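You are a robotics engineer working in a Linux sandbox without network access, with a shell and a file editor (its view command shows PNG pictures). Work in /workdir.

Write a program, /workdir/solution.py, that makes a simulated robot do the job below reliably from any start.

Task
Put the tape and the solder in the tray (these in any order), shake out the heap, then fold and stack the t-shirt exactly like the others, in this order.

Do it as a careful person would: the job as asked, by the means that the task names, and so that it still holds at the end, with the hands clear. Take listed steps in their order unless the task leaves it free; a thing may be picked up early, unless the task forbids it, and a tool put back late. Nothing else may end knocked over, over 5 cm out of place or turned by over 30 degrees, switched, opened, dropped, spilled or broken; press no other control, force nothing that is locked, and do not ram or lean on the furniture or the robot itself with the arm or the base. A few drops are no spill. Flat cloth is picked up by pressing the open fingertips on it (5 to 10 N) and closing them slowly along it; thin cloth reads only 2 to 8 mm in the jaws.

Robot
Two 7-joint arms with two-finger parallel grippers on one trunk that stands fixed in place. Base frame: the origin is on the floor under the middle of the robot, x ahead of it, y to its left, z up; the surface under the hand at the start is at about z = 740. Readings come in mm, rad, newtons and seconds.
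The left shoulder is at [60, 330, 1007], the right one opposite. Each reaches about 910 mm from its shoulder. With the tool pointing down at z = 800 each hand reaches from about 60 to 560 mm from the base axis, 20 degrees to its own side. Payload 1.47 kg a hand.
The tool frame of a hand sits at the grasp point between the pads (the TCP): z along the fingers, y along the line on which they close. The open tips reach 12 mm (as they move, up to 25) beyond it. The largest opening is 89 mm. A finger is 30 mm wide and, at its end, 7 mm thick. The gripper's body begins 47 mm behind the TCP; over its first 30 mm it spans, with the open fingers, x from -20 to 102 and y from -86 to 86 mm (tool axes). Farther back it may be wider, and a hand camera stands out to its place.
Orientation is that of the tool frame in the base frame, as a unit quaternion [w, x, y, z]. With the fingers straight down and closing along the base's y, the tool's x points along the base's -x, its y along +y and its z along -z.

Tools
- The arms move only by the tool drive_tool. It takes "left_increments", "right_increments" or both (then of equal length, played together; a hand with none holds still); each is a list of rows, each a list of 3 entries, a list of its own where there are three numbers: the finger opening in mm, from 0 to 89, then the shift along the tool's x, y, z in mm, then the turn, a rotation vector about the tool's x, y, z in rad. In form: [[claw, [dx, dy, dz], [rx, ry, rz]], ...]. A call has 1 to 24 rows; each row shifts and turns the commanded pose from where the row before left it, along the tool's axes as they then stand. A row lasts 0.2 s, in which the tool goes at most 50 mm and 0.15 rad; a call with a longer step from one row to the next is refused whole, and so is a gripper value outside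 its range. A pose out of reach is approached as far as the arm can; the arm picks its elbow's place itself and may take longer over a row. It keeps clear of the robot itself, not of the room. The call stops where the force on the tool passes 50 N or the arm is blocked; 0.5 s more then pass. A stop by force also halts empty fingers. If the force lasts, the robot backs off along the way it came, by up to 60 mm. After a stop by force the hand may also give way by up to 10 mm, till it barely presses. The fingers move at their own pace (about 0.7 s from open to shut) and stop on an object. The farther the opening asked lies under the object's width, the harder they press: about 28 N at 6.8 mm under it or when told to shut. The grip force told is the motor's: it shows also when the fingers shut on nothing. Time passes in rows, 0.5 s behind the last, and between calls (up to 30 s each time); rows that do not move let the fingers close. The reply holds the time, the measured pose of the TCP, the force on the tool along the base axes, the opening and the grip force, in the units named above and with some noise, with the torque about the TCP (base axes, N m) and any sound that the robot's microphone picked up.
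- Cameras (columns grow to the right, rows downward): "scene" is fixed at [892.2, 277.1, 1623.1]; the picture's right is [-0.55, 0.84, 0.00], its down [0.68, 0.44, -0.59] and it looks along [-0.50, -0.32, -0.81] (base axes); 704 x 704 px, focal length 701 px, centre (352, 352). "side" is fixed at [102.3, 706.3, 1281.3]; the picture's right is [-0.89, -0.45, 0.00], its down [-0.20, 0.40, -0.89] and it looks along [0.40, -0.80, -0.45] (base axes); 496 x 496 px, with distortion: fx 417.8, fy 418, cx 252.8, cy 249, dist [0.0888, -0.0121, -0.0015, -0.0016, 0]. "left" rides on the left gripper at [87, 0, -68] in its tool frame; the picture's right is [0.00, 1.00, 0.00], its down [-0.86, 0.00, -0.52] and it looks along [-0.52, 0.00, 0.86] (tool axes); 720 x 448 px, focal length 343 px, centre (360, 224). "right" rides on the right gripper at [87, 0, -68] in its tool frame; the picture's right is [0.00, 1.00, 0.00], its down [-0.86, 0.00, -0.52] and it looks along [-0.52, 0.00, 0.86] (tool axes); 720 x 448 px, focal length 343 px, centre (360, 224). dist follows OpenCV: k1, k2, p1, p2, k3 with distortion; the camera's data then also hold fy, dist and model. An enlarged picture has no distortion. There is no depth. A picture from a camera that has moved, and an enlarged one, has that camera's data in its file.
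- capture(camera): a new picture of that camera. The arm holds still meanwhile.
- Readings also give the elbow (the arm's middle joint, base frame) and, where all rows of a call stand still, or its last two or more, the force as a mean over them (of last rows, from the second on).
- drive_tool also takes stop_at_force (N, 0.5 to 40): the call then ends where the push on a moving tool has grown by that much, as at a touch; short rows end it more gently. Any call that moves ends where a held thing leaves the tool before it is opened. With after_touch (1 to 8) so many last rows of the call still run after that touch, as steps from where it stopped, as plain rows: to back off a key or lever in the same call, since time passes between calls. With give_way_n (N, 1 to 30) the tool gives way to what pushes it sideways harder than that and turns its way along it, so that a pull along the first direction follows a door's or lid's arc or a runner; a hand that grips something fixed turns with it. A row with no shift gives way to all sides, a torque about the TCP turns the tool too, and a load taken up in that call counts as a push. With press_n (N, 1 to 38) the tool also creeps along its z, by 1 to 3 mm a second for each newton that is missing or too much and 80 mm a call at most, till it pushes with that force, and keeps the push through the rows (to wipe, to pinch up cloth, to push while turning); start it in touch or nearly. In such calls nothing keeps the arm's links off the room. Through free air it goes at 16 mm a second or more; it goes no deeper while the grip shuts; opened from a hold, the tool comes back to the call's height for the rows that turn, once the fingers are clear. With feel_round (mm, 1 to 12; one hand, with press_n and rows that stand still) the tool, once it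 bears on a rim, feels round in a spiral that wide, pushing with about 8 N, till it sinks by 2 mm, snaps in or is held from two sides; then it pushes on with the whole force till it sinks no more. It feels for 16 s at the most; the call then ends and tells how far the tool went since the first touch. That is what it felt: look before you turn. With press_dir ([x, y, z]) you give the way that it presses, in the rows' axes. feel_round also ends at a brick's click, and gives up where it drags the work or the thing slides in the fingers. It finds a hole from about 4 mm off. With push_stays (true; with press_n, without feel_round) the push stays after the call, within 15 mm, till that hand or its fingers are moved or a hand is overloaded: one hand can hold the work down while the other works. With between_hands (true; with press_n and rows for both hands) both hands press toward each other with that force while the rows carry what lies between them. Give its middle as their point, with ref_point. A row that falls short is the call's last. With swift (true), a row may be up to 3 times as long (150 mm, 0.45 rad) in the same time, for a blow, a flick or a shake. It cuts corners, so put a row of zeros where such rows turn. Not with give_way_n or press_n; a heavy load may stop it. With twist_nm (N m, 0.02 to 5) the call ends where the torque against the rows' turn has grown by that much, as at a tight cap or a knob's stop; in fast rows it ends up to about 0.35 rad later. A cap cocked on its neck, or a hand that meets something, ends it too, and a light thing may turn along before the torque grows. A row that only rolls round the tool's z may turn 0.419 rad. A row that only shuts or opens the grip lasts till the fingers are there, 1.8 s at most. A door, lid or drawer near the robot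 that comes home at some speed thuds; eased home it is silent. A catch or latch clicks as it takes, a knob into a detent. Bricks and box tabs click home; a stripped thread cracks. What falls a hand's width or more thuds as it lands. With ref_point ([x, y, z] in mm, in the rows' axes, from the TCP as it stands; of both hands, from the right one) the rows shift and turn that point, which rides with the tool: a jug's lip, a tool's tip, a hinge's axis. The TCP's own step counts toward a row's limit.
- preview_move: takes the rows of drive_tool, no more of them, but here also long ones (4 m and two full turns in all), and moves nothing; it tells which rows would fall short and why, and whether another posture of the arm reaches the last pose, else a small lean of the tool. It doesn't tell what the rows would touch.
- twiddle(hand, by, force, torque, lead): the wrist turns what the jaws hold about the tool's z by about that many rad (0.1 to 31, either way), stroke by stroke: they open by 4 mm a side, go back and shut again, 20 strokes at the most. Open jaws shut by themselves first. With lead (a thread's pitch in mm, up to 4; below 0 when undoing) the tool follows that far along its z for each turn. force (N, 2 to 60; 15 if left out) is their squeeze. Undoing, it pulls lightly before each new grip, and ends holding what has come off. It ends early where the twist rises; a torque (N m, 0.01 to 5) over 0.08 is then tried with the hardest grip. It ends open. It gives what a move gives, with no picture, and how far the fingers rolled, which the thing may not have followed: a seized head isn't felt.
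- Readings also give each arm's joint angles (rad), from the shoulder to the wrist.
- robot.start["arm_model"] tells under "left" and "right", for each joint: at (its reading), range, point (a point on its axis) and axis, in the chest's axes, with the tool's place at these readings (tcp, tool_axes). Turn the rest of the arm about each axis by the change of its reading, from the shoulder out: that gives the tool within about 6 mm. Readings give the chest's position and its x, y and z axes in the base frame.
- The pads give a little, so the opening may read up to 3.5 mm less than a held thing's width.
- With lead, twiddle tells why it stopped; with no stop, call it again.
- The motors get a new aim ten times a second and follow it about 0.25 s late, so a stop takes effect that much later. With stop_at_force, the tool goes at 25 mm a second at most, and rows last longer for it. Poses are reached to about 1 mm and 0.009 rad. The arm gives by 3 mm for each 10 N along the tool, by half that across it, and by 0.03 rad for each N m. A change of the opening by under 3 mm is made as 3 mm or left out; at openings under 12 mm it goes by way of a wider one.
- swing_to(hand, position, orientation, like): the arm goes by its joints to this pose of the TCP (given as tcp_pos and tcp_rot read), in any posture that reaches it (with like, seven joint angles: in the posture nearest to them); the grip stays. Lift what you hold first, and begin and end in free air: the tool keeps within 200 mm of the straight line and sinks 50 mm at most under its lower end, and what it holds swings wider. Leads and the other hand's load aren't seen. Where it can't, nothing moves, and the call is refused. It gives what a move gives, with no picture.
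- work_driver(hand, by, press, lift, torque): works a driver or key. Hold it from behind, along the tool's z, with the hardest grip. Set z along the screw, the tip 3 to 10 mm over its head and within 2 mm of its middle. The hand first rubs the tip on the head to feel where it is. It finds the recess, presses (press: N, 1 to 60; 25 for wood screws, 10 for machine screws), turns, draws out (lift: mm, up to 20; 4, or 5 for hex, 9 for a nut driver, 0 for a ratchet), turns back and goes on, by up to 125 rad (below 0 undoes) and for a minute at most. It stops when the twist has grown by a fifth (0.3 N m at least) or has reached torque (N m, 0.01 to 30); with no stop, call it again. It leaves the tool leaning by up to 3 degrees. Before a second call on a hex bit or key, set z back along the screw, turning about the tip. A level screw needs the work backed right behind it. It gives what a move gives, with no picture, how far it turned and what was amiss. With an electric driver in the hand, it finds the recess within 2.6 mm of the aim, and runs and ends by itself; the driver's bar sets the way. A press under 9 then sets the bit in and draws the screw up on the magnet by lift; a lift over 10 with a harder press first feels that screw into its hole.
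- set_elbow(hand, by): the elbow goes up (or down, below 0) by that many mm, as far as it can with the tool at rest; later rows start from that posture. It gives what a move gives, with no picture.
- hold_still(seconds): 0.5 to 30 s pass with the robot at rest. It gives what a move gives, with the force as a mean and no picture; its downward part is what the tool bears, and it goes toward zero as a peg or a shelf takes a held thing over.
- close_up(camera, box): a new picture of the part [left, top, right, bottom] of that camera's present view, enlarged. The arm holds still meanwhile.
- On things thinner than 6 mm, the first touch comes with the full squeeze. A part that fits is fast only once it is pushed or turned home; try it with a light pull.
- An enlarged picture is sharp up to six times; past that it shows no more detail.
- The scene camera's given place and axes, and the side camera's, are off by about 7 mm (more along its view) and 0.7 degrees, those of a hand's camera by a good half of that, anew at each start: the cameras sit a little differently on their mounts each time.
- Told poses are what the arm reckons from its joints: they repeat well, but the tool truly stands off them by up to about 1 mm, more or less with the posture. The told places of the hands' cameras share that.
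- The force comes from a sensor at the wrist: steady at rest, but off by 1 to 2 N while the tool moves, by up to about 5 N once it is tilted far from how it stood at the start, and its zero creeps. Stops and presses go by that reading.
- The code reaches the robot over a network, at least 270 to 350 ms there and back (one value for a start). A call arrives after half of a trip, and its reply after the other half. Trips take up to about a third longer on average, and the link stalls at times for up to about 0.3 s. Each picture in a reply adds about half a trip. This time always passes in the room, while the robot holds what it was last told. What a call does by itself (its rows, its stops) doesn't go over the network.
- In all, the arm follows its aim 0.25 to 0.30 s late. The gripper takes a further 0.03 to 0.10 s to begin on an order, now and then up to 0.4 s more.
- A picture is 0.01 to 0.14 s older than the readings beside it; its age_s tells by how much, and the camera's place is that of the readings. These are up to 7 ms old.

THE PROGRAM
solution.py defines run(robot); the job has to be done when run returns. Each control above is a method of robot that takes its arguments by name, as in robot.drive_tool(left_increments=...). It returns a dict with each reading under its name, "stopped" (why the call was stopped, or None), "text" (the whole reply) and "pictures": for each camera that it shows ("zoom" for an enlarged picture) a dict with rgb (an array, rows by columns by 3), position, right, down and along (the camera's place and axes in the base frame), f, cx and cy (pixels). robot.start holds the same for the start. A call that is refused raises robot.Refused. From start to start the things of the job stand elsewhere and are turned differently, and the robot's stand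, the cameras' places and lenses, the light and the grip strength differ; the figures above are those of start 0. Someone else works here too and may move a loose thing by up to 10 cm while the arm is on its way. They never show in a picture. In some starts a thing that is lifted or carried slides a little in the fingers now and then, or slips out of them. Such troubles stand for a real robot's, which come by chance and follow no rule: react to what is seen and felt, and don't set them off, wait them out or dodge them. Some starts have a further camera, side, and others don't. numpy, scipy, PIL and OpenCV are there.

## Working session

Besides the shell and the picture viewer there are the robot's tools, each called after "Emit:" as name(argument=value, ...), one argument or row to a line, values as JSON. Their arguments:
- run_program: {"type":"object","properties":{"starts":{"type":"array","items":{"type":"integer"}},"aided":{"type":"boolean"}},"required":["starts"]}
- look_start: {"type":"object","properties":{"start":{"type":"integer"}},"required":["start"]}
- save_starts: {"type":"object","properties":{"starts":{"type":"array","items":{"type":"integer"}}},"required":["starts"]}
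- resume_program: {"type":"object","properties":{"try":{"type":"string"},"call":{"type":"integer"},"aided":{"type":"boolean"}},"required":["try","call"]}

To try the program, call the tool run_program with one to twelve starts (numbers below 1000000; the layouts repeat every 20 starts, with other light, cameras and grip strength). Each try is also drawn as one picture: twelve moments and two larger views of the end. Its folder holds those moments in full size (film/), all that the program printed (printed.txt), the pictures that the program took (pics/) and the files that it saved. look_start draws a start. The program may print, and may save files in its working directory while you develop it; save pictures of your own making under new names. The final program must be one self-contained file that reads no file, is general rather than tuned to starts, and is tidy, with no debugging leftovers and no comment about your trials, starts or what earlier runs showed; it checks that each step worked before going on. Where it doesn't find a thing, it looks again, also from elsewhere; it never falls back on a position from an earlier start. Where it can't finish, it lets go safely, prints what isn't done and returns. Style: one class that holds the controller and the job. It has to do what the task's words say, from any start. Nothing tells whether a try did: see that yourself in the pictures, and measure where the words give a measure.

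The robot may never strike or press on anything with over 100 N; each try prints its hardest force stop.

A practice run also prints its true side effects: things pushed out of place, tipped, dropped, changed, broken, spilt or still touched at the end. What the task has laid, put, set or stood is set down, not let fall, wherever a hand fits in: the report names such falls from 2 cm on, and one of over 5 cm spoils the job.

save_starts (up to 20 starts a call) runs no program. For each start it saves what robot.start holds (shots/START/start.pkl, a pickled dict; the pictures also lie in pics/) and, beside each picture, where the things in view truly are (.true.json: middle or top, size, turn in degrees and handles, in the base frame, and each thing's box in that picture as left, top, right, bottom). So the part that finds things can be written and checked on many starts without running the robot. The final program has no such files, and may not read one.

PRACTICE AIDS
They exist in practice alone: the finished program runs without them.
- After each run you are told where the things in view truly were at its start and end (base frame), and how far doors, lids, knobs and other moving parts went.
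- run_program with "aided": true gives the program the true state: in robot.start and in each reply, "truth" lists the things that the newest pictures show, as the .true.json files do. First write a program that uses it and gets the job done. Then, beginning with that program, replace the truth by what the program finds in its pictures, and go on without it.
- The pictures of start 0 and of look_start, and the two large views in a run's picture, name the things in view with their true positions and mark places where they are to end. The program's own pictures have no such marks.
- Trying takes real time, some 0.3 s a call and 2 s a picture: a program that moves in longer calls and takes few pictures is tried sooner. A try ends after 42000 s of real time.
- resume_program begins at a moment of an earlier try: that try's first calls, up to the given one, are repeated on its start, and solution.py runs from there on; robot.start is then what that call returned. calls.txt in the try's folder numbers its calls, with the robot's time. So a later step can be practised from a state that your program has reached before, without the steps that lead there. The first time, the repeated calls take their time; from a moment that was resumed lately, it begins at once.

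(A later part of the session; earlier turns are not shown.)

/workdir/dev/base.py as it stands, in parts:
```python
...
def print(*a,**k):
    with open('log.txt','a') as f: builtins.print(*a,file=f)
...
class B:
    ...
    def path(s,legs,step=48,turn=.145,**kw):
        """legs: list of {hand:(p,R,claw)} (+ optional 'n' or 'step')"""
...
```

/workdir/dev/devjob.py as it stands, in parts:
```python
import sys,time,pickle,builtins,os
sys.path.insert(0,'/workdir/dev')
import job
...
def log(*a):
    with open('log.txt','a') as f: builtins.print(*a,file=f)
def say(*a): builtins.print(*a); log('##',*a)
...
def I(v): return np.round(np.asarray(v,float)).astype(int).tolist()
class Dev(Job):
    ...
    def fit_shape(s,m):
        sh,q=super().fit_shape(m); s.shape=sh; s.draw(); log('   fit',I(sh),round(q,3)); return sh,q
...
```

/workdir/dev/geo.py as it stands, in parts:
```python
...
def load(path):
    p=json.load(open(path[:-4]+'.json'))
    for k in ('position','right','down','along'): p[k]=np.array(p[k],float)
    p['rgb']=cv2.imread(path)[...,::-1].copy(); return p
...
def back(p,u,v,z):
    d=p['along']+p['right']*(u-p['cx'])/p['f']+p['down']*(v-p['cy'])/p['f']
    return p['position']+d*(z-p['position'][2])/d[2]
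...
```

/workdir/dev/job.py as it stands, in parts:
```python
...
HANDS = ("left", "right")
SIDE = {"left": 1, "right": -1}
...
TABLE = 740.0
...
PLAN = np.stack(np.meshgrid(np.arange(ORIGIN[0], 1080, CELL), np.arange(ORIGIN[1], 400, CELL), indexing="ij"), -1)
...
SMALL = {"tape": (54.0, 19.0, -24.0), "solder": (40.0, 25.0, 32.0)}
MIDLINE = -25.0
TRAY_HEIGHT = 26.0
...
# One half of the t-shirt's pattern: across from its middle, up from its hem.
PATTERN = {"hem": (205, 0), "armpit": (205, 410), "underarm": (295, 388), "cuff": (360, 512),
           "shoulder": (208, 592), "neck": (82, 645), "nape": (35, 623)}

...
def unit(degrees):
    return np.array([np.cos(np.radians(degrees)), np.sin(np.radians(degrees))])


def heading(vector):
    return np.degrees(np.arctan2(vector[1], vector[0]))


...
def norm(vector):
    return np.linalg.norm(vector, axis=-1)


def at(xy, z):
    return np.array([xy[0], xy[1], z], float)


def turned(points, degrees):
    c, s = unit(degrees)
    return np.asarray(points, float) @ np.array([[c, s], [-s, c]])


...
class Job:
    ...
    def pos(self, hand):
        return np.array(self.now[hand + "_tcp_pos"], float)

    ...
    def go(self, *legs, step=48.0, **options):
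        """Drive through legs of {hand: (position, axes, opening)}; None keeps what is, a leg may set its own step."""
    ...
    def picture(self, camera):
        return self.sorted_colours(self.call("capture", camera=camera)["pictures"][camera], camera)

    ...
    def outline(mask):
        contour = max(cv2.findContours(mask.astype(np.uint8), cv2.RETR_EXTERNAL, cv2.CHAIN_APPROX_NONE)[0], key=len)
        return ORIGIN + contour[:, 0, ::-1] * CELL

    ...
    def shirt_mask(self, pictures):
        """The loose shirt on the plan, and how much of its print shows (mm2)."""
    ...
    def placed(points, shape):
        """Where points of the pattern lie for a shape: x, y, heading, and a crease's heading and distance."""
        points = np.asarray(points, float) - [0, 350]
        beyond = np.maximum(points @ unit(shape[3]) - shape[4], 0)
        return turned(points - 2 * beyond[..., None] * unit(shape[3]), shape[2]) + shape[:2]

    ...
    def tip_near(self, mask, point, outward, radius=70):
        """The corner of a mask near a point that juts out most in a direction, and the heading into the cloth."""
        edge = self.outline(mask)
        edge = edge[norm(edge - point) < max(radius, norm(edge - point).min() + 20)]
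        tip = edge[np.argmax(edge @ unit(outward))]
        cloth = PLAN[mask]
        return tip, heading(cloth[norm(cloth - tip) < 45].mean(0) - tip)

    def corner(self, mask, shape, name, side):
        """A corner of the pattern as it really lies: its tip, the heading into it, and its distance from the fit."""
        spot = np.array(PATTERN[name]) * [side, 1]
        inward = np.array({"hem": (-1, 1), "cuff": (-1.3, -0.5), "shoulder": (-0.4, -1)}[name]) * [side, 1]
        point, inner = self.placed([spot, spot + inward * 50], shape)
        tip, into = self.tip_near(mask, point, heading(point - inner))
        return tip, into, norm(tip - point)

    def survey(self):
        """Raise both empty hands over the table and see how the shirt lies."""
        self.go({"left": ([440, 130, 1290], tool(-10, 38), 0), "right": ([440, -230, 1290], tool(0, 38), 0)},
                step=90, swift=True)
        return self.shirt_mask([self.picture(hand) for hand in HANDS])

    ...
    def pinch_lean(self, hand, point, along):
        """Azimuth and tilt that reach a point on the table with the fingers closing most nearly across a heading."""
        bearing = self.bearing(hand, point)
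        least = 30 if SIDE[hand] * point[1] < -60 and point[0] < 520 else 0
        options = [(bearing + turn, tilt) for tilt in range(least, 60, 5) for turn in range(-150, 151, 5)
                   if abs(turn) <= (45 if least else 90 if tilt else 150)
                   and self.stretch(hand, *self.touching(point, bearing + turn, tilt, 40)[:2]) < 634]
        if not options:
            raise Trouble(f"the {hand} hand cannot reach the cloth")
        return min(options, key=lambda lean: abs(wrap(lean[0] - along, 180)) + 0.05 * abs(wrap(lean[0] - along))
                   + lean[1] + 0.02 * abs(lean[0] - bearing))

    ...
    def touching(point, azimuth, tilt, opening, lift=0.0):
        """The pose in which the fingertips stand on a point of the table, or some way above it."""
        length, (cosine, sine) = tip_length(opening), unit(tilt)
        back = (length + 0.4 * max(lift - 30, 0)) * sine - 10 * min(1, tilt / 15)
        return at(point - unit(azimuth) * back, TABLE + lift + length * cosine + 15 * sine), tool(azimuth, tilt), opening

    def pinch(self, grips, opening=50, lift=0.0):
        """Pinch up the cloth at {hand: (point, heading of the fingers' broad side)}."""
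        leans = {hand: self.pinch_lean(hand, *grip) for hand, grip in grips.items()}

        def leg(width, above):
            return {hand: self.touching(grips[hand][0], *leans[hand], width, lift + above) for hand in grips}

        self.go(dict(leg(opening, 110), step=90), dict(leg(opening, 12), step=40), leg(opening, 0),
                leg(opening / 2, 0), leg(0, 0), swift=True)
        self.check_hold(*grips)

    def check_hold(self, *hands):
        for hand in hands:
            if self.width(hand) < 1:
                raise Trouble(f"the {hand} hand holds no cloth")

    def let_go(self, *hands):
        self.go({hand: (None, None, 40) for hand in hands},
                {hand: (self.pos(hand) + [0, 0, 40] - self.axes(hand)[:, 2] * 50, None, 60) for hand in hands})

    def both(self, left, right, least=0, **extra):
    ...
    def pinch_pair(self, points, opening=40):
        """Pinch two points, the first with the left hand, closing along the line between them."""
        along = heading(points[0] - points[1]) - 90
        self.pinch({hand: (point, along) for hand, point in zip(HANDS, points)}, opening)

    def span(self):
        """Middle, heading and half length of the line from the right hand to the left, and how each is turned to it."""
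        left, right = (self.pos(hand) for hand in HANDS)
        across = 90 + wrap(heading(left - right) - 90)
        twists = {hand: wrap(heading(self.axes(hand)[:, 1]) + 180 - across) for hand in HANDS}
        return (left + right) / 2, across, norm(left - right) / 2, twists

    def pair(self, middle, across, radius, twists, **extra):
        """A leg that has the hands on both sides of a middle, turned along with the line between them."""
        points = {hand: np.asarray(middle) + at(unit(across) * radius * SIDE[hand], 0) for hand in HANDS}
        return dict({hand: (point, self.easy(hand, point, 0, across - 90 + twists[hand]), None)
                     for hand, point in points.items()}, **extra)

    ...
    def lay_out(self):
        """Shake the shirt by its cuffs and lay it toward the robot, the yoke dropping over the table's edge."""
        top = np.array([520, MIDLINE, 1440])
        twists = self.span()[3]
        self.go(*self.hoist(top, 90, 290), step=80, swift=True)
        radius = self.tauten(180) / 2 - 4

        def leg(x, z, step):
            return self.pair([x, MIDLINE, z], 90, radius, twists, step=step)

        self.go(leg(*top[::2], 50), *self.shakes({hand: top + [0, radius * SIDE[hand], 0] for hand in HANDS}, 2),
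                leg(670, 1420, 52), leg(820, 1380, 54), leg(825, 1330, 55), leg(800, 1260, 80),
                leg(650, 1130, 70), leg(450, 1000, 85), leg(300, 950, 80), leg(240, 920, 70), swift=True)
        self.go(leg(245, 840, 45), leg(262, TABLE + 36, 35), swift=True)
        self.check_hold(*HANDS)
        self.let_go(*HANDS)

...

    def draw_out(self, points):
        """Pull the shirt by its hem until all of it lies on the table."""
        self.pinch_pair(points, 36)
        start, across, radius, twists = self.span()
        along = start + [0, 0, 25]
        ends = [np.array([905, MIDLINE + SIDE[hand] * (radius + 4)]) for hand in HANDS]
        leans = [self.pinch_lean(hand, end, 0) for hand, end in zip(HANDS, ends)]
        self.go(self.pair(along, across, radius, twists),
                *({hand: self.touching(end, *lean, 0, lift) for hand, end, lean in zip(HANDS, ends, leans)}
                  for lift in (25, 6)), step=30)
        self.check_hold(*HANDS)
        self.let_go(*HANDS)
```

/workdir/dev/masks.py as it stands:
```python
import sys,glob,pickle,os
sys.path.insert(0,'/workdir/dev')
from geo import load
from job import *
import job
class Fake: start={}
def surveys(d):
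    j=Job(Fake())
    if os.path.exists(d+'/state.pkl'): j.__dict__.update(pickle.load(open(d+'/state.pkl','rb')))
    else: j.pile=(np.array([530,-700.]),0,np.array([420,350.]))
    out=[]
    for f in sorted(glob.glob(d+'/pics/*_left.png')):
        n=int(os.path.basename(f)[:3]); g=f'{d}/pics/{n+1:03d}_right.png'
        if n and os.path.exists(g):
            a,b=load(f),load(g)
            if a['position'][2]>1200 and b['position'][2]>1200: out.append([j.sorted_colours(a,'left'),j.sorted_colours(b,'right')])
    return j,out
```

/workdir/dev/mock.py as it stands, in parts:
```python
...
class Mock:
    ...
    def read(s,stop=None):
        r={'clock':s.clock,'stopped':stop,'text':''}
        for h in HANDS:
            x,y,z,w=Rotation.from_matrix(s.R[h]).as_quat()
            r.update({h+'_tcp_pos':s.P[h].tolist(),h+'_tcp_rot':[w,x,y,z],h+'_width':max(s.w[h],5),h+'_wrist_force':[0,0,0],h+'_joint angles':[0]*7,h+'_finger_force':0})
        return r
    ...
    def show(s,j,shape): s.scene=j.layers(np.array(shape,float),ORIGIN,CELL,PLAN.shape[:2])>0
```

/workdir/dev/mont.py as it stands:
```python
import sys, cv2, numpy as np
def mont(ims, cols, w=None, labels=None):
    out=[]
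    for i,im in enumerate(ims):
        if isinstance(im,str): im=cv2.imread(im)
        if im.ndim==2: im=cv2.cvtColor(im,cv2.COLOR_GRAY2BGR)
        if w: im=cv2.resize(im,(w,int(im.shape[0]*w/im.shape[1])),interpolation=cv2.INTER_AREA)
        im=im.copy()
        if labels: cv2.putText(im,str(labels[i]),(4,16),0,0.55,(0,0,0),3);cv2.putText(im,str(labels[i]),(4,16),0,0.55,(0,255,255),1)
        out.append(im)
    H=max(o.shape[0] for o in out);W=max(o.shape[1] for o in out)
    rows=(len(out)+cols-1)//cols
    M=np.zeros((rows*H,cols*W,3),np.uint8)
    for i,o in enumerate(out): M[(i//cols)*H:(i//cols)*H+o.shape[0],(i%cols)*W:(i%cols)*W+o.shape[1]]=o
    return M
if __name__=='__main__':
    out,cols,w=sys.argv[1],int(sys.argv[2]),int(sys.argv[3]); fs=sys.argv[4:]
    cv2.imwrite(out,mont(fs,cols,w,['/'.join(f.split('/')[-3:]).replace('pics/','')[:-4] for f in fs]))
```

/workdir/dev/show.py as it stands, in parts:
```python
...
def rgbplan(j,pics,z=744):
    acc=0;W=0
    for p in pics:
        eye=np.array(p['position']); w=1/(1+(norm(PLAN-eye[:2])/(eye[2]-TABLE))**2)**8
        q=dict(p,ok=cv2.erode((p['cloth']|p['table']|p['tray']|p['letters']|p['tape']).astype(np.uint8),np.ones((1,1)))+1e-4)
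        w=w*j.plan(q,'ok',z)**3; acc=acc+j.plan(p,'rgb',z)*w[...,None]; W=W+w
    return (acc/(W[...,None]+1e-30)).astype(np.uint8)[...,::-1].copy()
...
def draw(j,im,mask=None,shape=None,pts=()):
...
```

View /workdir/view/a.png

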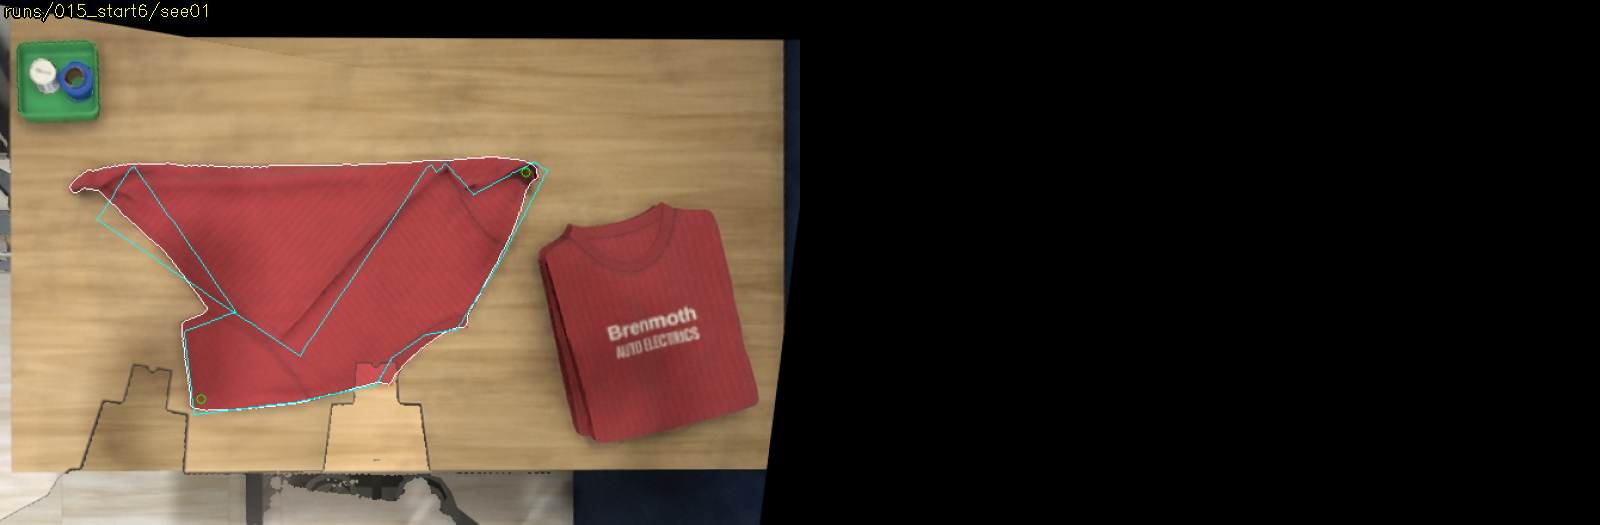

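View /workdir/runs/015_start6/film.png

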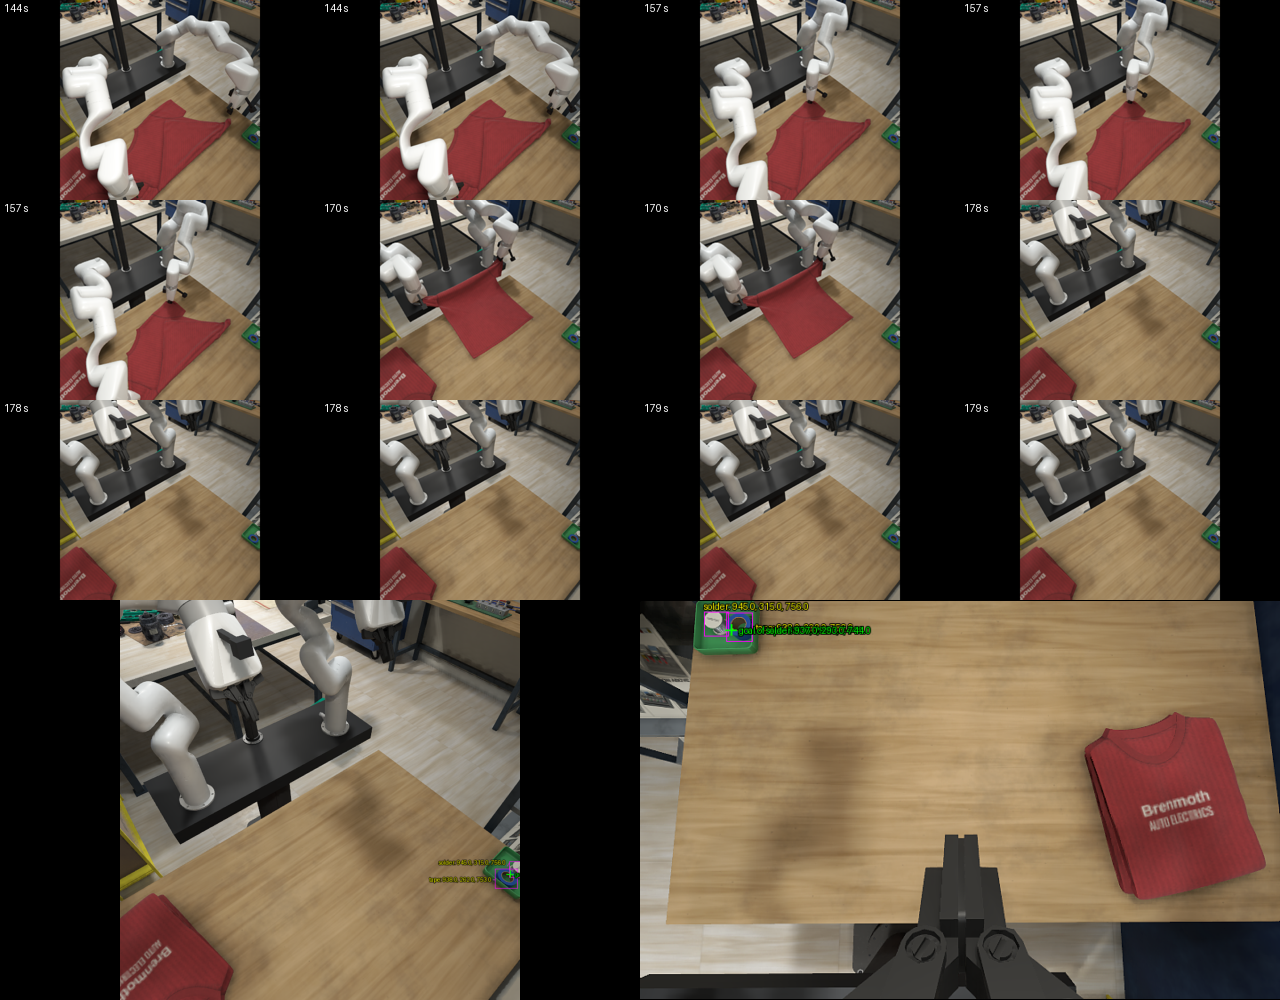

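```bash
cd /workdir; ls runs/015_start6/film; python3 - <<'E'
import cv2,glob
f=sorted(glob.glob('runs/015_start6/film/*170s.png'))[0]; im=cv2.imread(f); print(im.shape)
h=im.shape[0]
cv2.imwrite('view/a.png',cv2.resize(im[int(h*.2):int(h*.85),int(h*.1):int(h*.85)],None,fx=2,fy=2,interpolation=cv2.INTER_CUBIC))
import sys; sys.path.insert(0,'dev')
from geo import *
p=load('runs/013_start6/pics/000_scene.png'); print(p['rgb'].shape)
for u,v in ((112,158),(172,117)): print(back(p,(u-20)*704/200,v*704/200,742))
E
```

```text
00_144s.png
01_144s.png
02_157s.png
03_157s.png
04_157s.png
05_170s.png
06_170s.png
07_178s.png
08_178s.png
09_178s.png
10_179s.png
11_179s.png
(400, 640, 3)
(704, 704, 3)
[ 643.38359882 -278.47756103  742.        ]
[675.99498395 202.42487492 742.        ]
```

View /workdir/view/a.png

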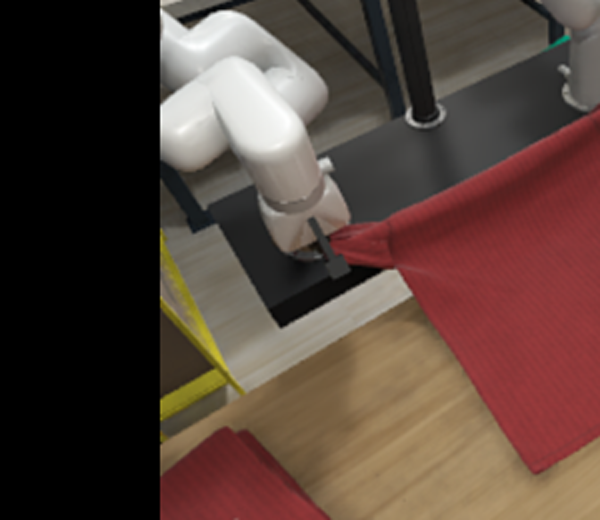

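```bash
cd /workdir; tail -16 runs/015_start6/calls.txt; cat > solution.py <<'E'
import sys; sys.path.insert(0,'/workdir/dev')
from devjob import *
def run(robot):
    j=Dev(robot,'013_start6')
    try:
        mid,across,radius,tw=j.span()
        j.go(j.pair([330,MIDLINE,TABLE+40],90,radius,tw),j.pair([430,MIDLINE,TABLE+32],90,radius+3,tw),step=35)
        j.let_go(*HANDS)
        m,L=j.survey(); sh,q=j.fit_shape(m); say('area',m.sum()*4,'letters',L,I(sh),round(q,2),'clock',j.now['clock'])
        P=[]
        for side in (1,-1):
            tip,into=j.tip_near(m,np.array([770,MIDLINE+side*205]),side*45,120); P.append(tip+unit(into)*24)
        j.draw_out(P)
        m,L=j.survey(); sh,q=j.fit_shape(m); say('area',m.sum()*4,'letters',L,I(sh),round(q,2),'clock',j.now['clock'])
    except Trouble as t:
        say('TROUBLE',t); j.picture('scene')
E
cat > dev/last.sh <<'E'
cd /workdir; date; d=$(ls -d runs/* | tail -1); cut -c1-${1:-230} $d/log.txt; python3 dev/mont.py view/a.png 2 800 $d/see*.png
E
chmod +x dev/last.sh
```

```text
65 136.0 s drive_tool
66 141.1 s drive_tool
67 143.6 s drive_tool
68 146.8 s drive_tool
69 147.1 s capture
70 147.6 s capture
71 156.8 s drive_tool
72 160.2 s drive_tool
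73 163.2 s drive_tool
74 170.0 s drive_tool
75 171.8 s drive_tool
76 173.9 s drive_tool
77 176.7 s drive_tool
78 177.0 s capture
79 177.6 s capture
80 178.2 s capture
```

Emit:
resume_program(
  try="015_start6",
  call=75,
  aided=true,
)

```text
start 6: the program ran to its end; ended at 195 s after 11 calls; force stops 0; side effects: odds tray was pushed out of place; picture: runs/016_start6/film.png
truly, at the start (base frame, mm): tape middle [348.0, -52.0, 749.0], turned -59.0 degrees; tray top [418.0, 139.0, 744.0], turned -67.0 degrees; solder middle [367.0, -414.0, 752.0], turned 96.0 degrees; red t-shirt middle [646.0, -219.0, 779.0], its own corners (two of the hem, then the upper outer ends) [[518.0, -214.0, 742.0], [658.0, -184.0, 741.0], [543.0, -326.0, 742.0], [561.0, -151.0, 741.0]], the middle of its top edge [781.0, -251.0, 744.0], 13% lying open; tray middle [418.0, 139.0, 753.0], turned -67.0 degrees
truly, at the end (base frame, mm): tape middle [936.0, 271.0, 753.0], turned -83.0 degrees; tray top [936.0, 303.0, 744.0], turned -92.0 degrees; solder middle [945.0, 323.0, 756.0], turned 72.0 degrees; red t-shirt middle [623.0, -31.0, 746.0], its own corners (two of the hem, then the upper outer ends) [[940.0, 215.0, 742.0], [933.0, -262.0, 746.0], [527.0, -374.0, 755.0], [501.0, 302.0, 746.0]], the middle of its top edge [403.0, -41.0, 742.0], 76% lying open
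area 190292 letters 8.0 [578, -34, 92, 263, 99] 0.86 clock 178.1
area 261272 letters 0.0 [686, -22, 93, 269, 254] 0.86 clock 193.9
```

```bash
/workdir/dev/last.sh
```

```text
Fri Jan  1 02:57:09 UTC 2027
1 <module>/run 6 r40(+40) c173.9  l[430,303,772] w3.6 F[0,-1,1] q[-0.7,0.1,0.7,2.6,-0.2,0.4,0.2] | r[432,-353,773] w4.4 F[0,1,2] q[0.9,0.1,-0.9,2.6,0.2,0.5,-0.2] 
2 run/let_go 3 r66(+26) c176.0  l[430,305,861] w59.6 F[0,0,-1] q[-0.7,-0.2,0.8,2.5,0.2,0.8,-0.1] | r[432,-353,863] w60.0 F[0,0,1] q[0.9,-0.3,-0.9,2.5,-0.3,0.8,0.2] 
3 run/survey 6 r73(+7) c178.1  l[441,128,1290] w0.0 F[1,0,-1] q[-0.5,-0.7,0.6,1.8,0.4,1.2,-0.0] | r[442,-231,1289] w0.0 F[1,-1,-1] q[0.8,-0.6,-0.2,1.9,-0.5,1.3,0.6] 
4 capture {'camera': 'left'} +1
     {'top_z': 788.0, 'own_corners': [[688, 204, 742], [660, -278, 752], [416, -373, 760], [410, 306, 746]], 'lies_open': 0.55, 'neck': [296, -35, 742]}
5 capture {'camera': 'right'} +1
   mask 1 area 190292 letters 8.0
   fit [578, -34, 92, 263, 99] 0.86
## area 190292 letters 8.0 [578, -34, 92, 263, 99] 0.86 clock 178.1
   pinch {'left': ([668, 186], -3, [-3, 0]), 'right': ([644, -259], -3, [-3, 0])} (36,) {}
6 pinch/pinch 12 r101(+26) c184.2  l[670,184,767] w3.2 F[0,-1,3] q[-0.3,0.9,0.7,1.5,-0.7,1.0,0.5] | r[646,-258,767] w4.0 F[0,1,4] q[0.5,0.7,-0.5,1.7,0.4,0.8,-0.1] 
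7 run/draw_out 11 r133(+32) c187.3  l[898,200,774] w3.2 F[0,-2,3] q[-0.0,1.4,0.3,0.8,-1.0,0.4,0.8] | r[898,-251,774] w3.6 F[-1,2,3] q[0.3,1.3,-0.3,0.9,0.6,0.2,-0.2] 
8 draw_out/let_go 3 r155(+22) c190.3  l[862,201,847] w60.4 F[1,0,0] q[-0.0,1.0,0.3,1.2,-1.1,0.3,1.0] | r[862,-252,848] w59.6 F[1,0,0] q[0.4,1.0,-0.3,1.3,0.6,0.1,-0.2] 
9 run/survey 7 r158(+3) c193.9  l[441,131,1288] w0.0 F[0,0,0] q[-0.2,-0.6,0.5,1.9,0.2,1.2,0.1] | r[440,-230,1287] w0.0 F[0,0,0] q[1.1,-0.7,-0.4,1.9,-0.7,1.4,0.7] 
10 capture {'camera': 'left'} +1
     {'top_z': 774.0, 'own_corners': [[940, 215, 742], [933, -262, 746], [527, -374, 755], [501, 302, 746]], 'lies_open': 0.76, 'neck': [403, -41, 742]}
11 capture {'camera': 'right'} +1
   mask 2 area 261272 letters 0.0
   fit [686, -22, 93, 269, 254] 0.858
## area 261272 letters 0.0 [686, -22, 93, 269, 254] 0.86 clock 193.9
```

View /workdir/view/a.png

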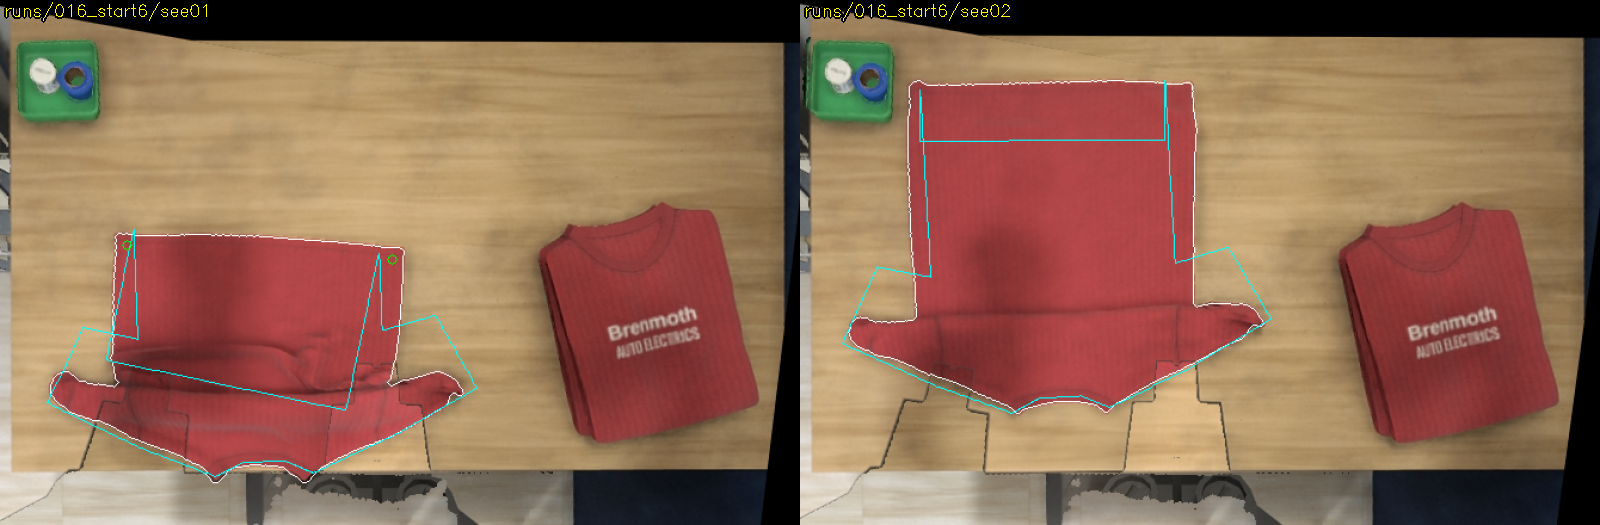

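```bash
cd /workdir; tail -12 runs/016_start6/calls.txt | head -5; python3 - <<'E'
s=open('dev/job.py').read()
a=s.index("    def draw_out(")
s=s[:a]+'''    def draw_out(self, points):
        """Lift the body by its hem until the pleats fall open, and lay it away from the robot."""
        self.pinch_pair(points, 36)
        start, across, radius, twists = self.span()
        ends = [np.array([895, MIDLINE + SIDE[hand] * (radius + 2)]) for hand in HANDS]
        leans = [self.pinch_lean(hand, end, 0) for hand, end in zip(HANDS, ends)]
        arc = [(590, 950), (520, 1120), (510, 1220), (640, 1160), (790, 990)]
        self.go(*(self.pair([x, MIDLINE, z], 90, radius, twists) for x, z in arc),
                *({hand: self.touching(end, *lean, 0, lift) for hand, end, lean in zip(HANDS, ends, leans)}
                  for lift in (50, 6)), step=60, swift=True)
        self.check_hold(*HANDS)
        self.let_go(*HANDS)
'''
s=s.replace("MIDLINE = -25.0","MIDLINE = -60.0")
s=s.replace('''PATTERN = {"hem": (205, 0), "armpit": (205, 410), "underarm": (295, 388), "cuff": (360, 512),
           "shoulder": (208, 592), "neck": (82, 645), "nape": (35, 623)}''','''PATTERN = {"hem": (238, 0), "armpit": (236, 410), "underarm": (305, 388), "cuff": (362, 520),
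           "shoulder": (210, 595), "neck": (78, 658), "nape": (35, 634)}''')
open('dev/job.py','w').write(s)
E
cat > solution.py <<'E'
import sys; sys.path.insert(0,'/workdir/dev')
from devjob import *
def run(robot):
    j=Dev(robot,'013_start6')
    try:
        m,L=j.shirt_mask([j.picture(h) for h in HANDS])
        P=[]
        for side in (1,-1):
            tip,into=j.tip_near(m,np.array([700,-25+side*240]),side*45,120); P.append(tip+unit(into)*24)
        j.draw_out(P)
        m,L=j.survey(); sh,q=j.fit_shape(m); say('area',m.sum()*4,'letters',L,I(sh),round(q,2),'clock',j.now['clock'])
    except Trouble as t:
        say('TROUBLE',t); j.picture('scene')
E
```

```text
75 171.8 s drive_tool
76 173.9 s drive_tool
77 176.0 s drive_tool
78 178.1 s drive_tool
79 178.4 s capture
```

Emit:
resume_program(
  try="016_start6",
  call=78,
  aided=true,
)

```text
start 6: the program ran to its end; ended at 195 s after 8 calls; force stops 0; side effects: odds tray was pushed out of place; picture: runs/017_start6/film.png
truly, at the start (base frame, mm): tape middle [348.0, -52.0, 749.0], turned -59.0 degrees; tray top [418.0, 139.0, 744.0], turned -67.0 degrees; solder middle [367.0, -414.0, 752.0], turned 96.0 degrees; red t-shirt middle [646.0, -219.0, 779.0], its own corners (two of the hem, then the upper outer ends) [[518.0, -214.0, 742.0], [658.0, -184.0, 741.0], [543.0, -326.0, 742.0], [561.0, -151.0, 741.0]], the middle of its top edge [781.0, -251.0, 744.0], 13% lying open; tray middle [418.0, 139.0, 753.0], turned -67.0 degrees
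truly, at the end (base frame, mm): tape middle [938.0, 262.0, 753.0], turned -79.0 degrees; tray top [937.0, 293.0, 744.0], turned -88.0 degrees; solder middle [945.0, 315.0, 756.0], turned 75.0 degrees; red t-shirt middle [589.0, -59.0, 745.0], its own corners (two of the hem, then the upper outer ends) [[929.0, 173.0, 752.0], [930.0, -303.0, 748.0], [429.0, -386.0, 743.0], [441.0, 285.0, 744.0]], the middle of its top edge [287.0, -48.0, 742.0], 92% lying open
area 323076 letters 12.0 [575, -56, 89, 2, 622] 0.95 clock 193.8
```

```bash
/workdir/dev/last.sh
```

```text
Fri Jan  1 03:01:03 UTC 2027
1 capture {'camera': 'left'} +1
     {'top_z': 788.0, 'own_corners': [[688, 204, 742], [660, -278, 752], [416, -373, 760], [410, 306, 746]], 'lies_open': 0.55, 'neck': [296, -35, 742]}
2 capture {'camera': 'right'} +1
   mask 1 area 190128 letters 12.0
   pinch {'left': ([668, 186], -3, [-3, 0]), 'right': ([643, -257], -3, [-3, 0])} (36,) {}
3 pinch/pinch 12 r24(+22) c183.7  l[670,185,767] w3.6 F[0,-2,3] q[-0.3,0.9,0.7,1.5,-0.7,1.0,0.5] | r[645,-255,768] w5.2 F[1,2,4] q[0.5,0.7,-0.5,1.7,0.4,0.8,-0.1] 
4 run/draw_out 22 r81(+57) c189.2  l[887,163,772] w3.6 F[0,-3,2] q[0.0,1.4,0.4,0.8,-1.2,0.4,0.9] | r[888,-284,772] w5.2 F[1,2,0] q[0.3,1.3,-0.5,0.8,0.6,0.5,-0.1] 
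5 draw_out/let_go 3 r98(+17) c191.2  l[852,165,847] w59.6 F[1,0,0] q[-0.1,1.0,0.4,1.2,-1.2,0.4,1.0] | r[861,-284,851] w60.0 F[0,0,0] q[0.4,1.0,-0.5,1.2,0.6,0.5,-0.2] 
6 run/survey 7 r100(+2) c193.8  l[441,130,1290] w0.0 F[1,0,-1] q[-0.2,-0.6,0.5,1.8,0.2,1.2,0.1] | r[441,-231,1288] w0.0 F[1,0,0] q[1.1,-0.7,-0.3,1.9,-0.6,1.4,0.7] 
7 capture {'camera': 'left'} +1
     {'top_z': 770.0, 'own_corners': [[929, 173, 752], [930, -303, 748], [429, -386, 743], [441, 285, 744]], 'lies_open': 0.92, 'neck': [287, -48, 742]}
8 capture {'camera': 'right'} +1
   mask 2 area 323076 letters 12.0
   fit [575, -56, 89, 2, 622] 0.946
## area 323076 letters 12.0 [575, -56, 89, 2, 622] 0.95 clock 193.8
```

View /workdir/view/a.png

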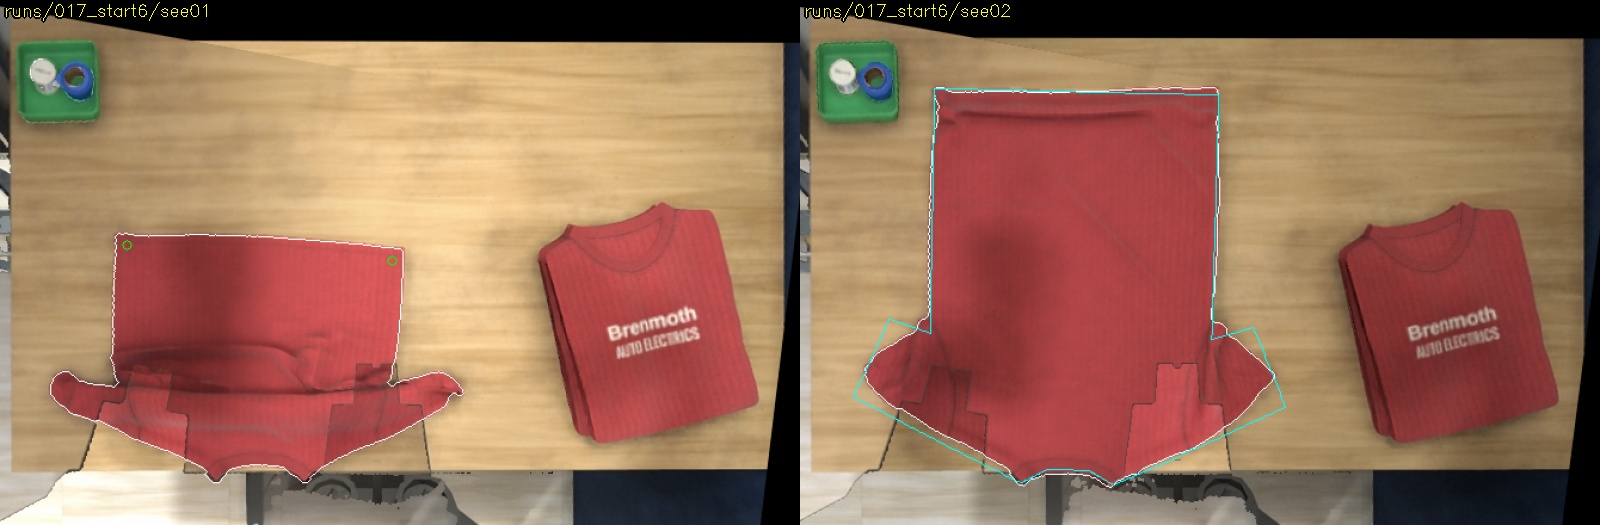

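```bash
cd /workdir; cat > /tmp/cal.py <<'E'
import sys; sys.path.insert(0,'/workdir/dev')
from masks import *
import show
j,S=surveys('runs/017_start6')
m,L=j.shirt_mask(S[-1]); sh,q=j.fit_shape(m)
e=j.outline(m); P=cv2.approxPolyDP(e.astype(np.float32),4,True)[:,0]
print(np.round(turned(P-sh[:2],-sh[2])+[0,350]).astype(int).tolist())
im=show.draw(j,show.rgbplan(j,S[-1]),None)[50:,20:440]
cv2.imwrite('view/b.png',cv2.resize(im,None,fx=2.2,fy=2.2,interpolation=cv2.INTER_CUBIC))
E
python3 /tmp/cal.py
```

```text
[[-280, 543], [-339, 477], [-342, 465], [-267, 405], [-252, 383], [-234, 376], [-244, 185], [-235, -8], [-137, -10], [45, 4], [209, 6], [235, -1], [238, 15], [230, 32], [239, 79], [243, 231], [238, 375], [265, 411], [322, 445], [344, 471], [339, 495], [290, 538], [280, 538], [223, 574], [110, 628], [89, 653], [73, 663], [61, 651], [38, 642], [0, 639], [-36, 642], [-73, 662], [-85, 649], [-116, 638], [-138, 622], [-211, 592]]
```

View /workdir/view/b.png

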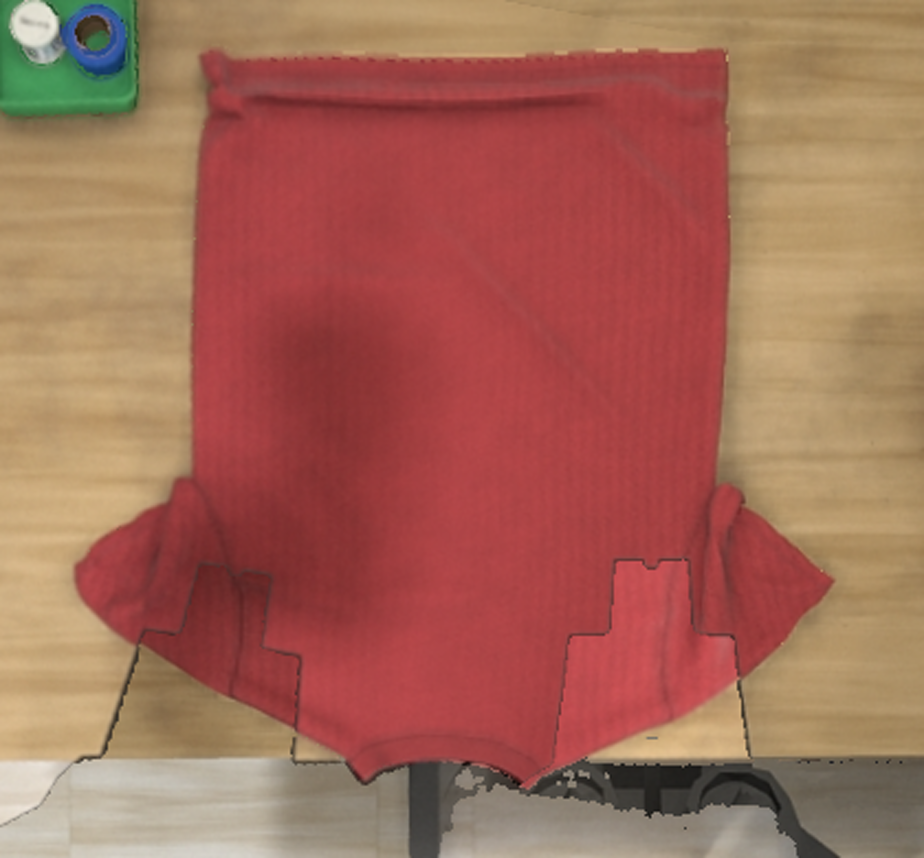

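```bash
cd /workdir; python3 - <<'E'
s=open('dev/job.py').read()
s=s.replace("MIDLINE = -60.0","MIDLINE = -45.0")
s=s.replace('''PATTERN = {"hem": (238, 0), "armpit": (236, 410), "underarm": (305, 388), "cuff": (362, 520),
           "shoulder": (210, 595), "neck": (78, 658), "nape": (35, 634)}''','''PATTERN = {"hem": (240, 0), "armpit": (240, 392), "underarm": (285, 405), "cuff": (352, 495),
           "shoulder": (208, 603), "neck": (76, 672), "nape": (35, 652)}
FOLDED = (362.0, 282.0)''')
s=s.replace("least = 30 if SIDE[hand] * point[1] < -60 and point[0] < 520 else 0","least = 0 if SIDE[hand] * point[1] > -60 or point[0] > 520 else 30 if SIDE[hand] * point[1] > -200 else 45")
s=s.replace('''    def pinch(self, grips, opening=50, lift=0.0):
        """Pinch up the cloth at {hand: (point, heading of the fingers' broad side)}."""
        leans = {hand: self.pinch_lean(hand, *grip) for hand, grip in grips.items()}

        def leg(width, above):
            return {hand: self.touching(grips[hand][0], *leans[hand], width, lift + above) for hand in grips}
''','''    def pinch(self, grips, opening=50, lift=0.0, drift=None):
        """Pinch up the cloth at {hand: (point, heading of the fingers' broad side)}.

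        A hand with a drift moves that way as it shuts, so that its finger on that side leaves the cloth where it is."""
        leans = {hand: self.pinch_lean(hand, *grip) for hand, grip in grips.items()}

        def leg(width, above):
            return {hand: self.touching(grips[hand][0] + (drift or {}).get(hand, 0) * (opening - width) / 2,
                                        *leans[hand], width, lift + above) for hand in grips}
''')
s=s.replace('''    def let_go(self, *hands):
        self.go({hand: (None, None, 40) for hand in hands},
                {hand: (self.pos(hand) + [0, 0, 40] - self.axes(hand)[:, 2] * 50, None, 60) for hand in hands})
''','''    def let_go(self, *hands, sweep=None):
        """Open and rise; a sweep of the opening fingers wipes the pinched ridge flat."""
        ends = {hand: self.pos(hand) + at((sweep or {}).get(hand, (0, 0)), 4) for hand in hands}
        self.go({hand: (self.pos(hand) + [0, 0, 4], None, 30) for hand in hands},
                {hand: (ends[hand] + [0, 0, 4], None, 30) for hand in hands} | {"step": 20},
                {hand: (ends[hand] + [0, 0, 50] - self.axes(hand)[:, 2] * 50, None, 40) for hand in hands})
''')
s=s.replace('''        self.go(leg(245, 840, 45), leg(262, TABLE + 36, 35), swift=True)
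''','''        self.go(leg(245, 840, 45), leg(262, TABLE + 40, 35), leg(375, TABLE + 30, 38), swift=True)
''')
s=s.replace("ends = [np.array([895, MIDLINE","ends = [np.array([872, MIDLINE")
s=s.replace("(640, 1160), (790, 990)]","(630, 1150), (770, 980)]")
s+='''
    # ---------------------------------------------------------------- folding

    def turn_over(self, ends, leans, height=0.85):
        """Carry what the hands hold over half circles to their ends."""
        starts = {hand: (self.pos(hand), self.axes(hand)) for hand in ends}
        goals = {hand: self.touching(ends[hand], *leans[hand], 0, 8) for hand in ends}
        legs = []
        for angle in np.arange(1, 9) * 22.5:
            (cosine, sine), leg = unit(angle), {}
            for hand, (start, axes) in starts.items():
                way, part = goals[hand][0] - start, (1 - cosine) / 2
                turn = Rotation.from_matrix(axes.T @ goals[hand][1]).as_rotvec()
                leg[hand] = (start + way * part + [0, 0, height * sine * norm(way) / 2],
                             axes @ Rotation.from_rotvec(turn * part).as_matrix(), None)
            legs.append(leg)
        self.go(*legs, step=45)
        self.check_hold(*ends)

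    def fold_side(self, mask, shape, side):
        """Fold a side of the flat shirt in, with its sleeve, by the corner of the hem and the cuff."""
        far, near = HANDS[::side]
        out, up = unit(shape[2]) * side, unit(shape[2] + 90)
        hem = self.corner(mask, shape, "hem", side)[0] - out * 24 + up * 22
        tip, into, _ = self.corner(mask, shape, "cuff", side)
        self.pinch({far: (hem, shape[2] - 90), near: (tip + unit(into) * 24, heading(out))}, 36, drift={far: -out})
        ends = {far: hem + out * (self.placed([side * (FOLDED[1] - 198), 0], shape) - hem) @ out,
                near: self.placed([side * (FOLDED[1] - 325), 500], shape)}
        self.turn_over(ends, {far: self.pinch_lean(far, ends[far], shape[2] - 90),
                              near: self.pinch_lean(near, tip, heading(out))})
        self.let_go(*HANDS, sweep={far: -out * 30, near: -out * 30})

    def fold_hem(self, mask, shape):
        """Fold the lower part of the narrowed shirt up onto its shoulders."""
        up, grips, drift, ends = unit(shape[2] + 90), {}, {}, {}
        for hand in HANDS:
            out = unit(shape[2]) * SIDE[hand]
            tip, _ = self.tip_near(mask, self.placed([SIDE[hand] * FOLDED[1] / 2, 0], shape), heading(out - up))
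            grips[hand], drift[hand] = (tip - out * 26 + up * 22, shape[2] - 90), -out
            ends[hand] = self.placed([SIDE[hand] * (FOLDED[1] / 2 - 42), 2 * (PATTERN["neck"][1] - FOLDED[0]) - 45], shape)
        self.pinch(grips, 36, 2, drift)
        self.turn_over(ends, {hand: (shape[2] - 90, 0) for hand in HANDS}, 0.8)
        self.let_go(*HANDS, sweep={hand: up * 25 for hand in HANDS})
'''
s=s.replace("hem + out * (self.placed([side * (FOLDED[1] - 198), 0], shape) - hem) @ out","hem + out * ((self.placed([side * (FOLDED[1] - 198), 0], shape) - hem) @ out)")
open('dev/job.py','w').write(s)
E
cat > /tmp/m/t.py <<'E'
import sys; sys.path.insert(0,'/workdir/dev')
from mock import *
open('log.txt','w')
r=Mock(); j=Dev(r)
r.show(j,[555,-45,90,0,600]); m,_=j.survey(); s,q=j.fit_shape(m)
j.fold_side(m,s,1); j.fold_side(m,s,-1)
r.scene&=abs(PLAN[...,1]+45)<141; m,_=j.survey(); j.fold_hem(m,s)
E
cd /tmp/m; python3 t.py; cut -c1-200 log.txt | sed 's/ F.0,0,0. q.0,0,0,0,0,0,0.//g'
```

```text
1 <module>/survey 1 r0(+0) c1.1  l[440,130,1290] w5.0 | r[440,-230,1290] w5.0 ['']
2 capture {'camera': 'left'} +0
3 capture {'camera': 'right'} +0
   mask 1 area 334116 letters 0.0
   fit [554, -44, 90, 0, 600] 0.989
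   pinch {'left': ([884, 168], 0, [-1, 40]), 'right': ([413, 282], 90, [90, 45])} (36,) {'drift': {'left': array([-6.123234e-17, -1.000000e+00])}}
4 pinch/pinch 14 r1(+1) c5.5  l[878,150,769] w5.0 | r[413,275,768] w5.0 ['']Traceback (most recent call last):
  File "/tmp/m/t.py", line 6, in <module>
    j.fold_side(m,s,1); j.fold_side(m,s,-1)
    ~~~~~~~~~~~^^^^^^^
  File "/workdir/dev/job.py", line 686, in fold_side
    self.turn_over(ends, {far: self.pinch_lean(far, ends[far], shape[2] - 90),
                               ~~~~~~~~~~~~~~~^^^^^^^^^^^^^^^^^^^^^^^^^^^^^^^
  File "/workdir/dev/job.py", line 473, in pinch_lean
    raise Trouble(f"the {hand} hand cannot reach the cloth")
job.Trouble: the left hand cannot reach the cloth
```

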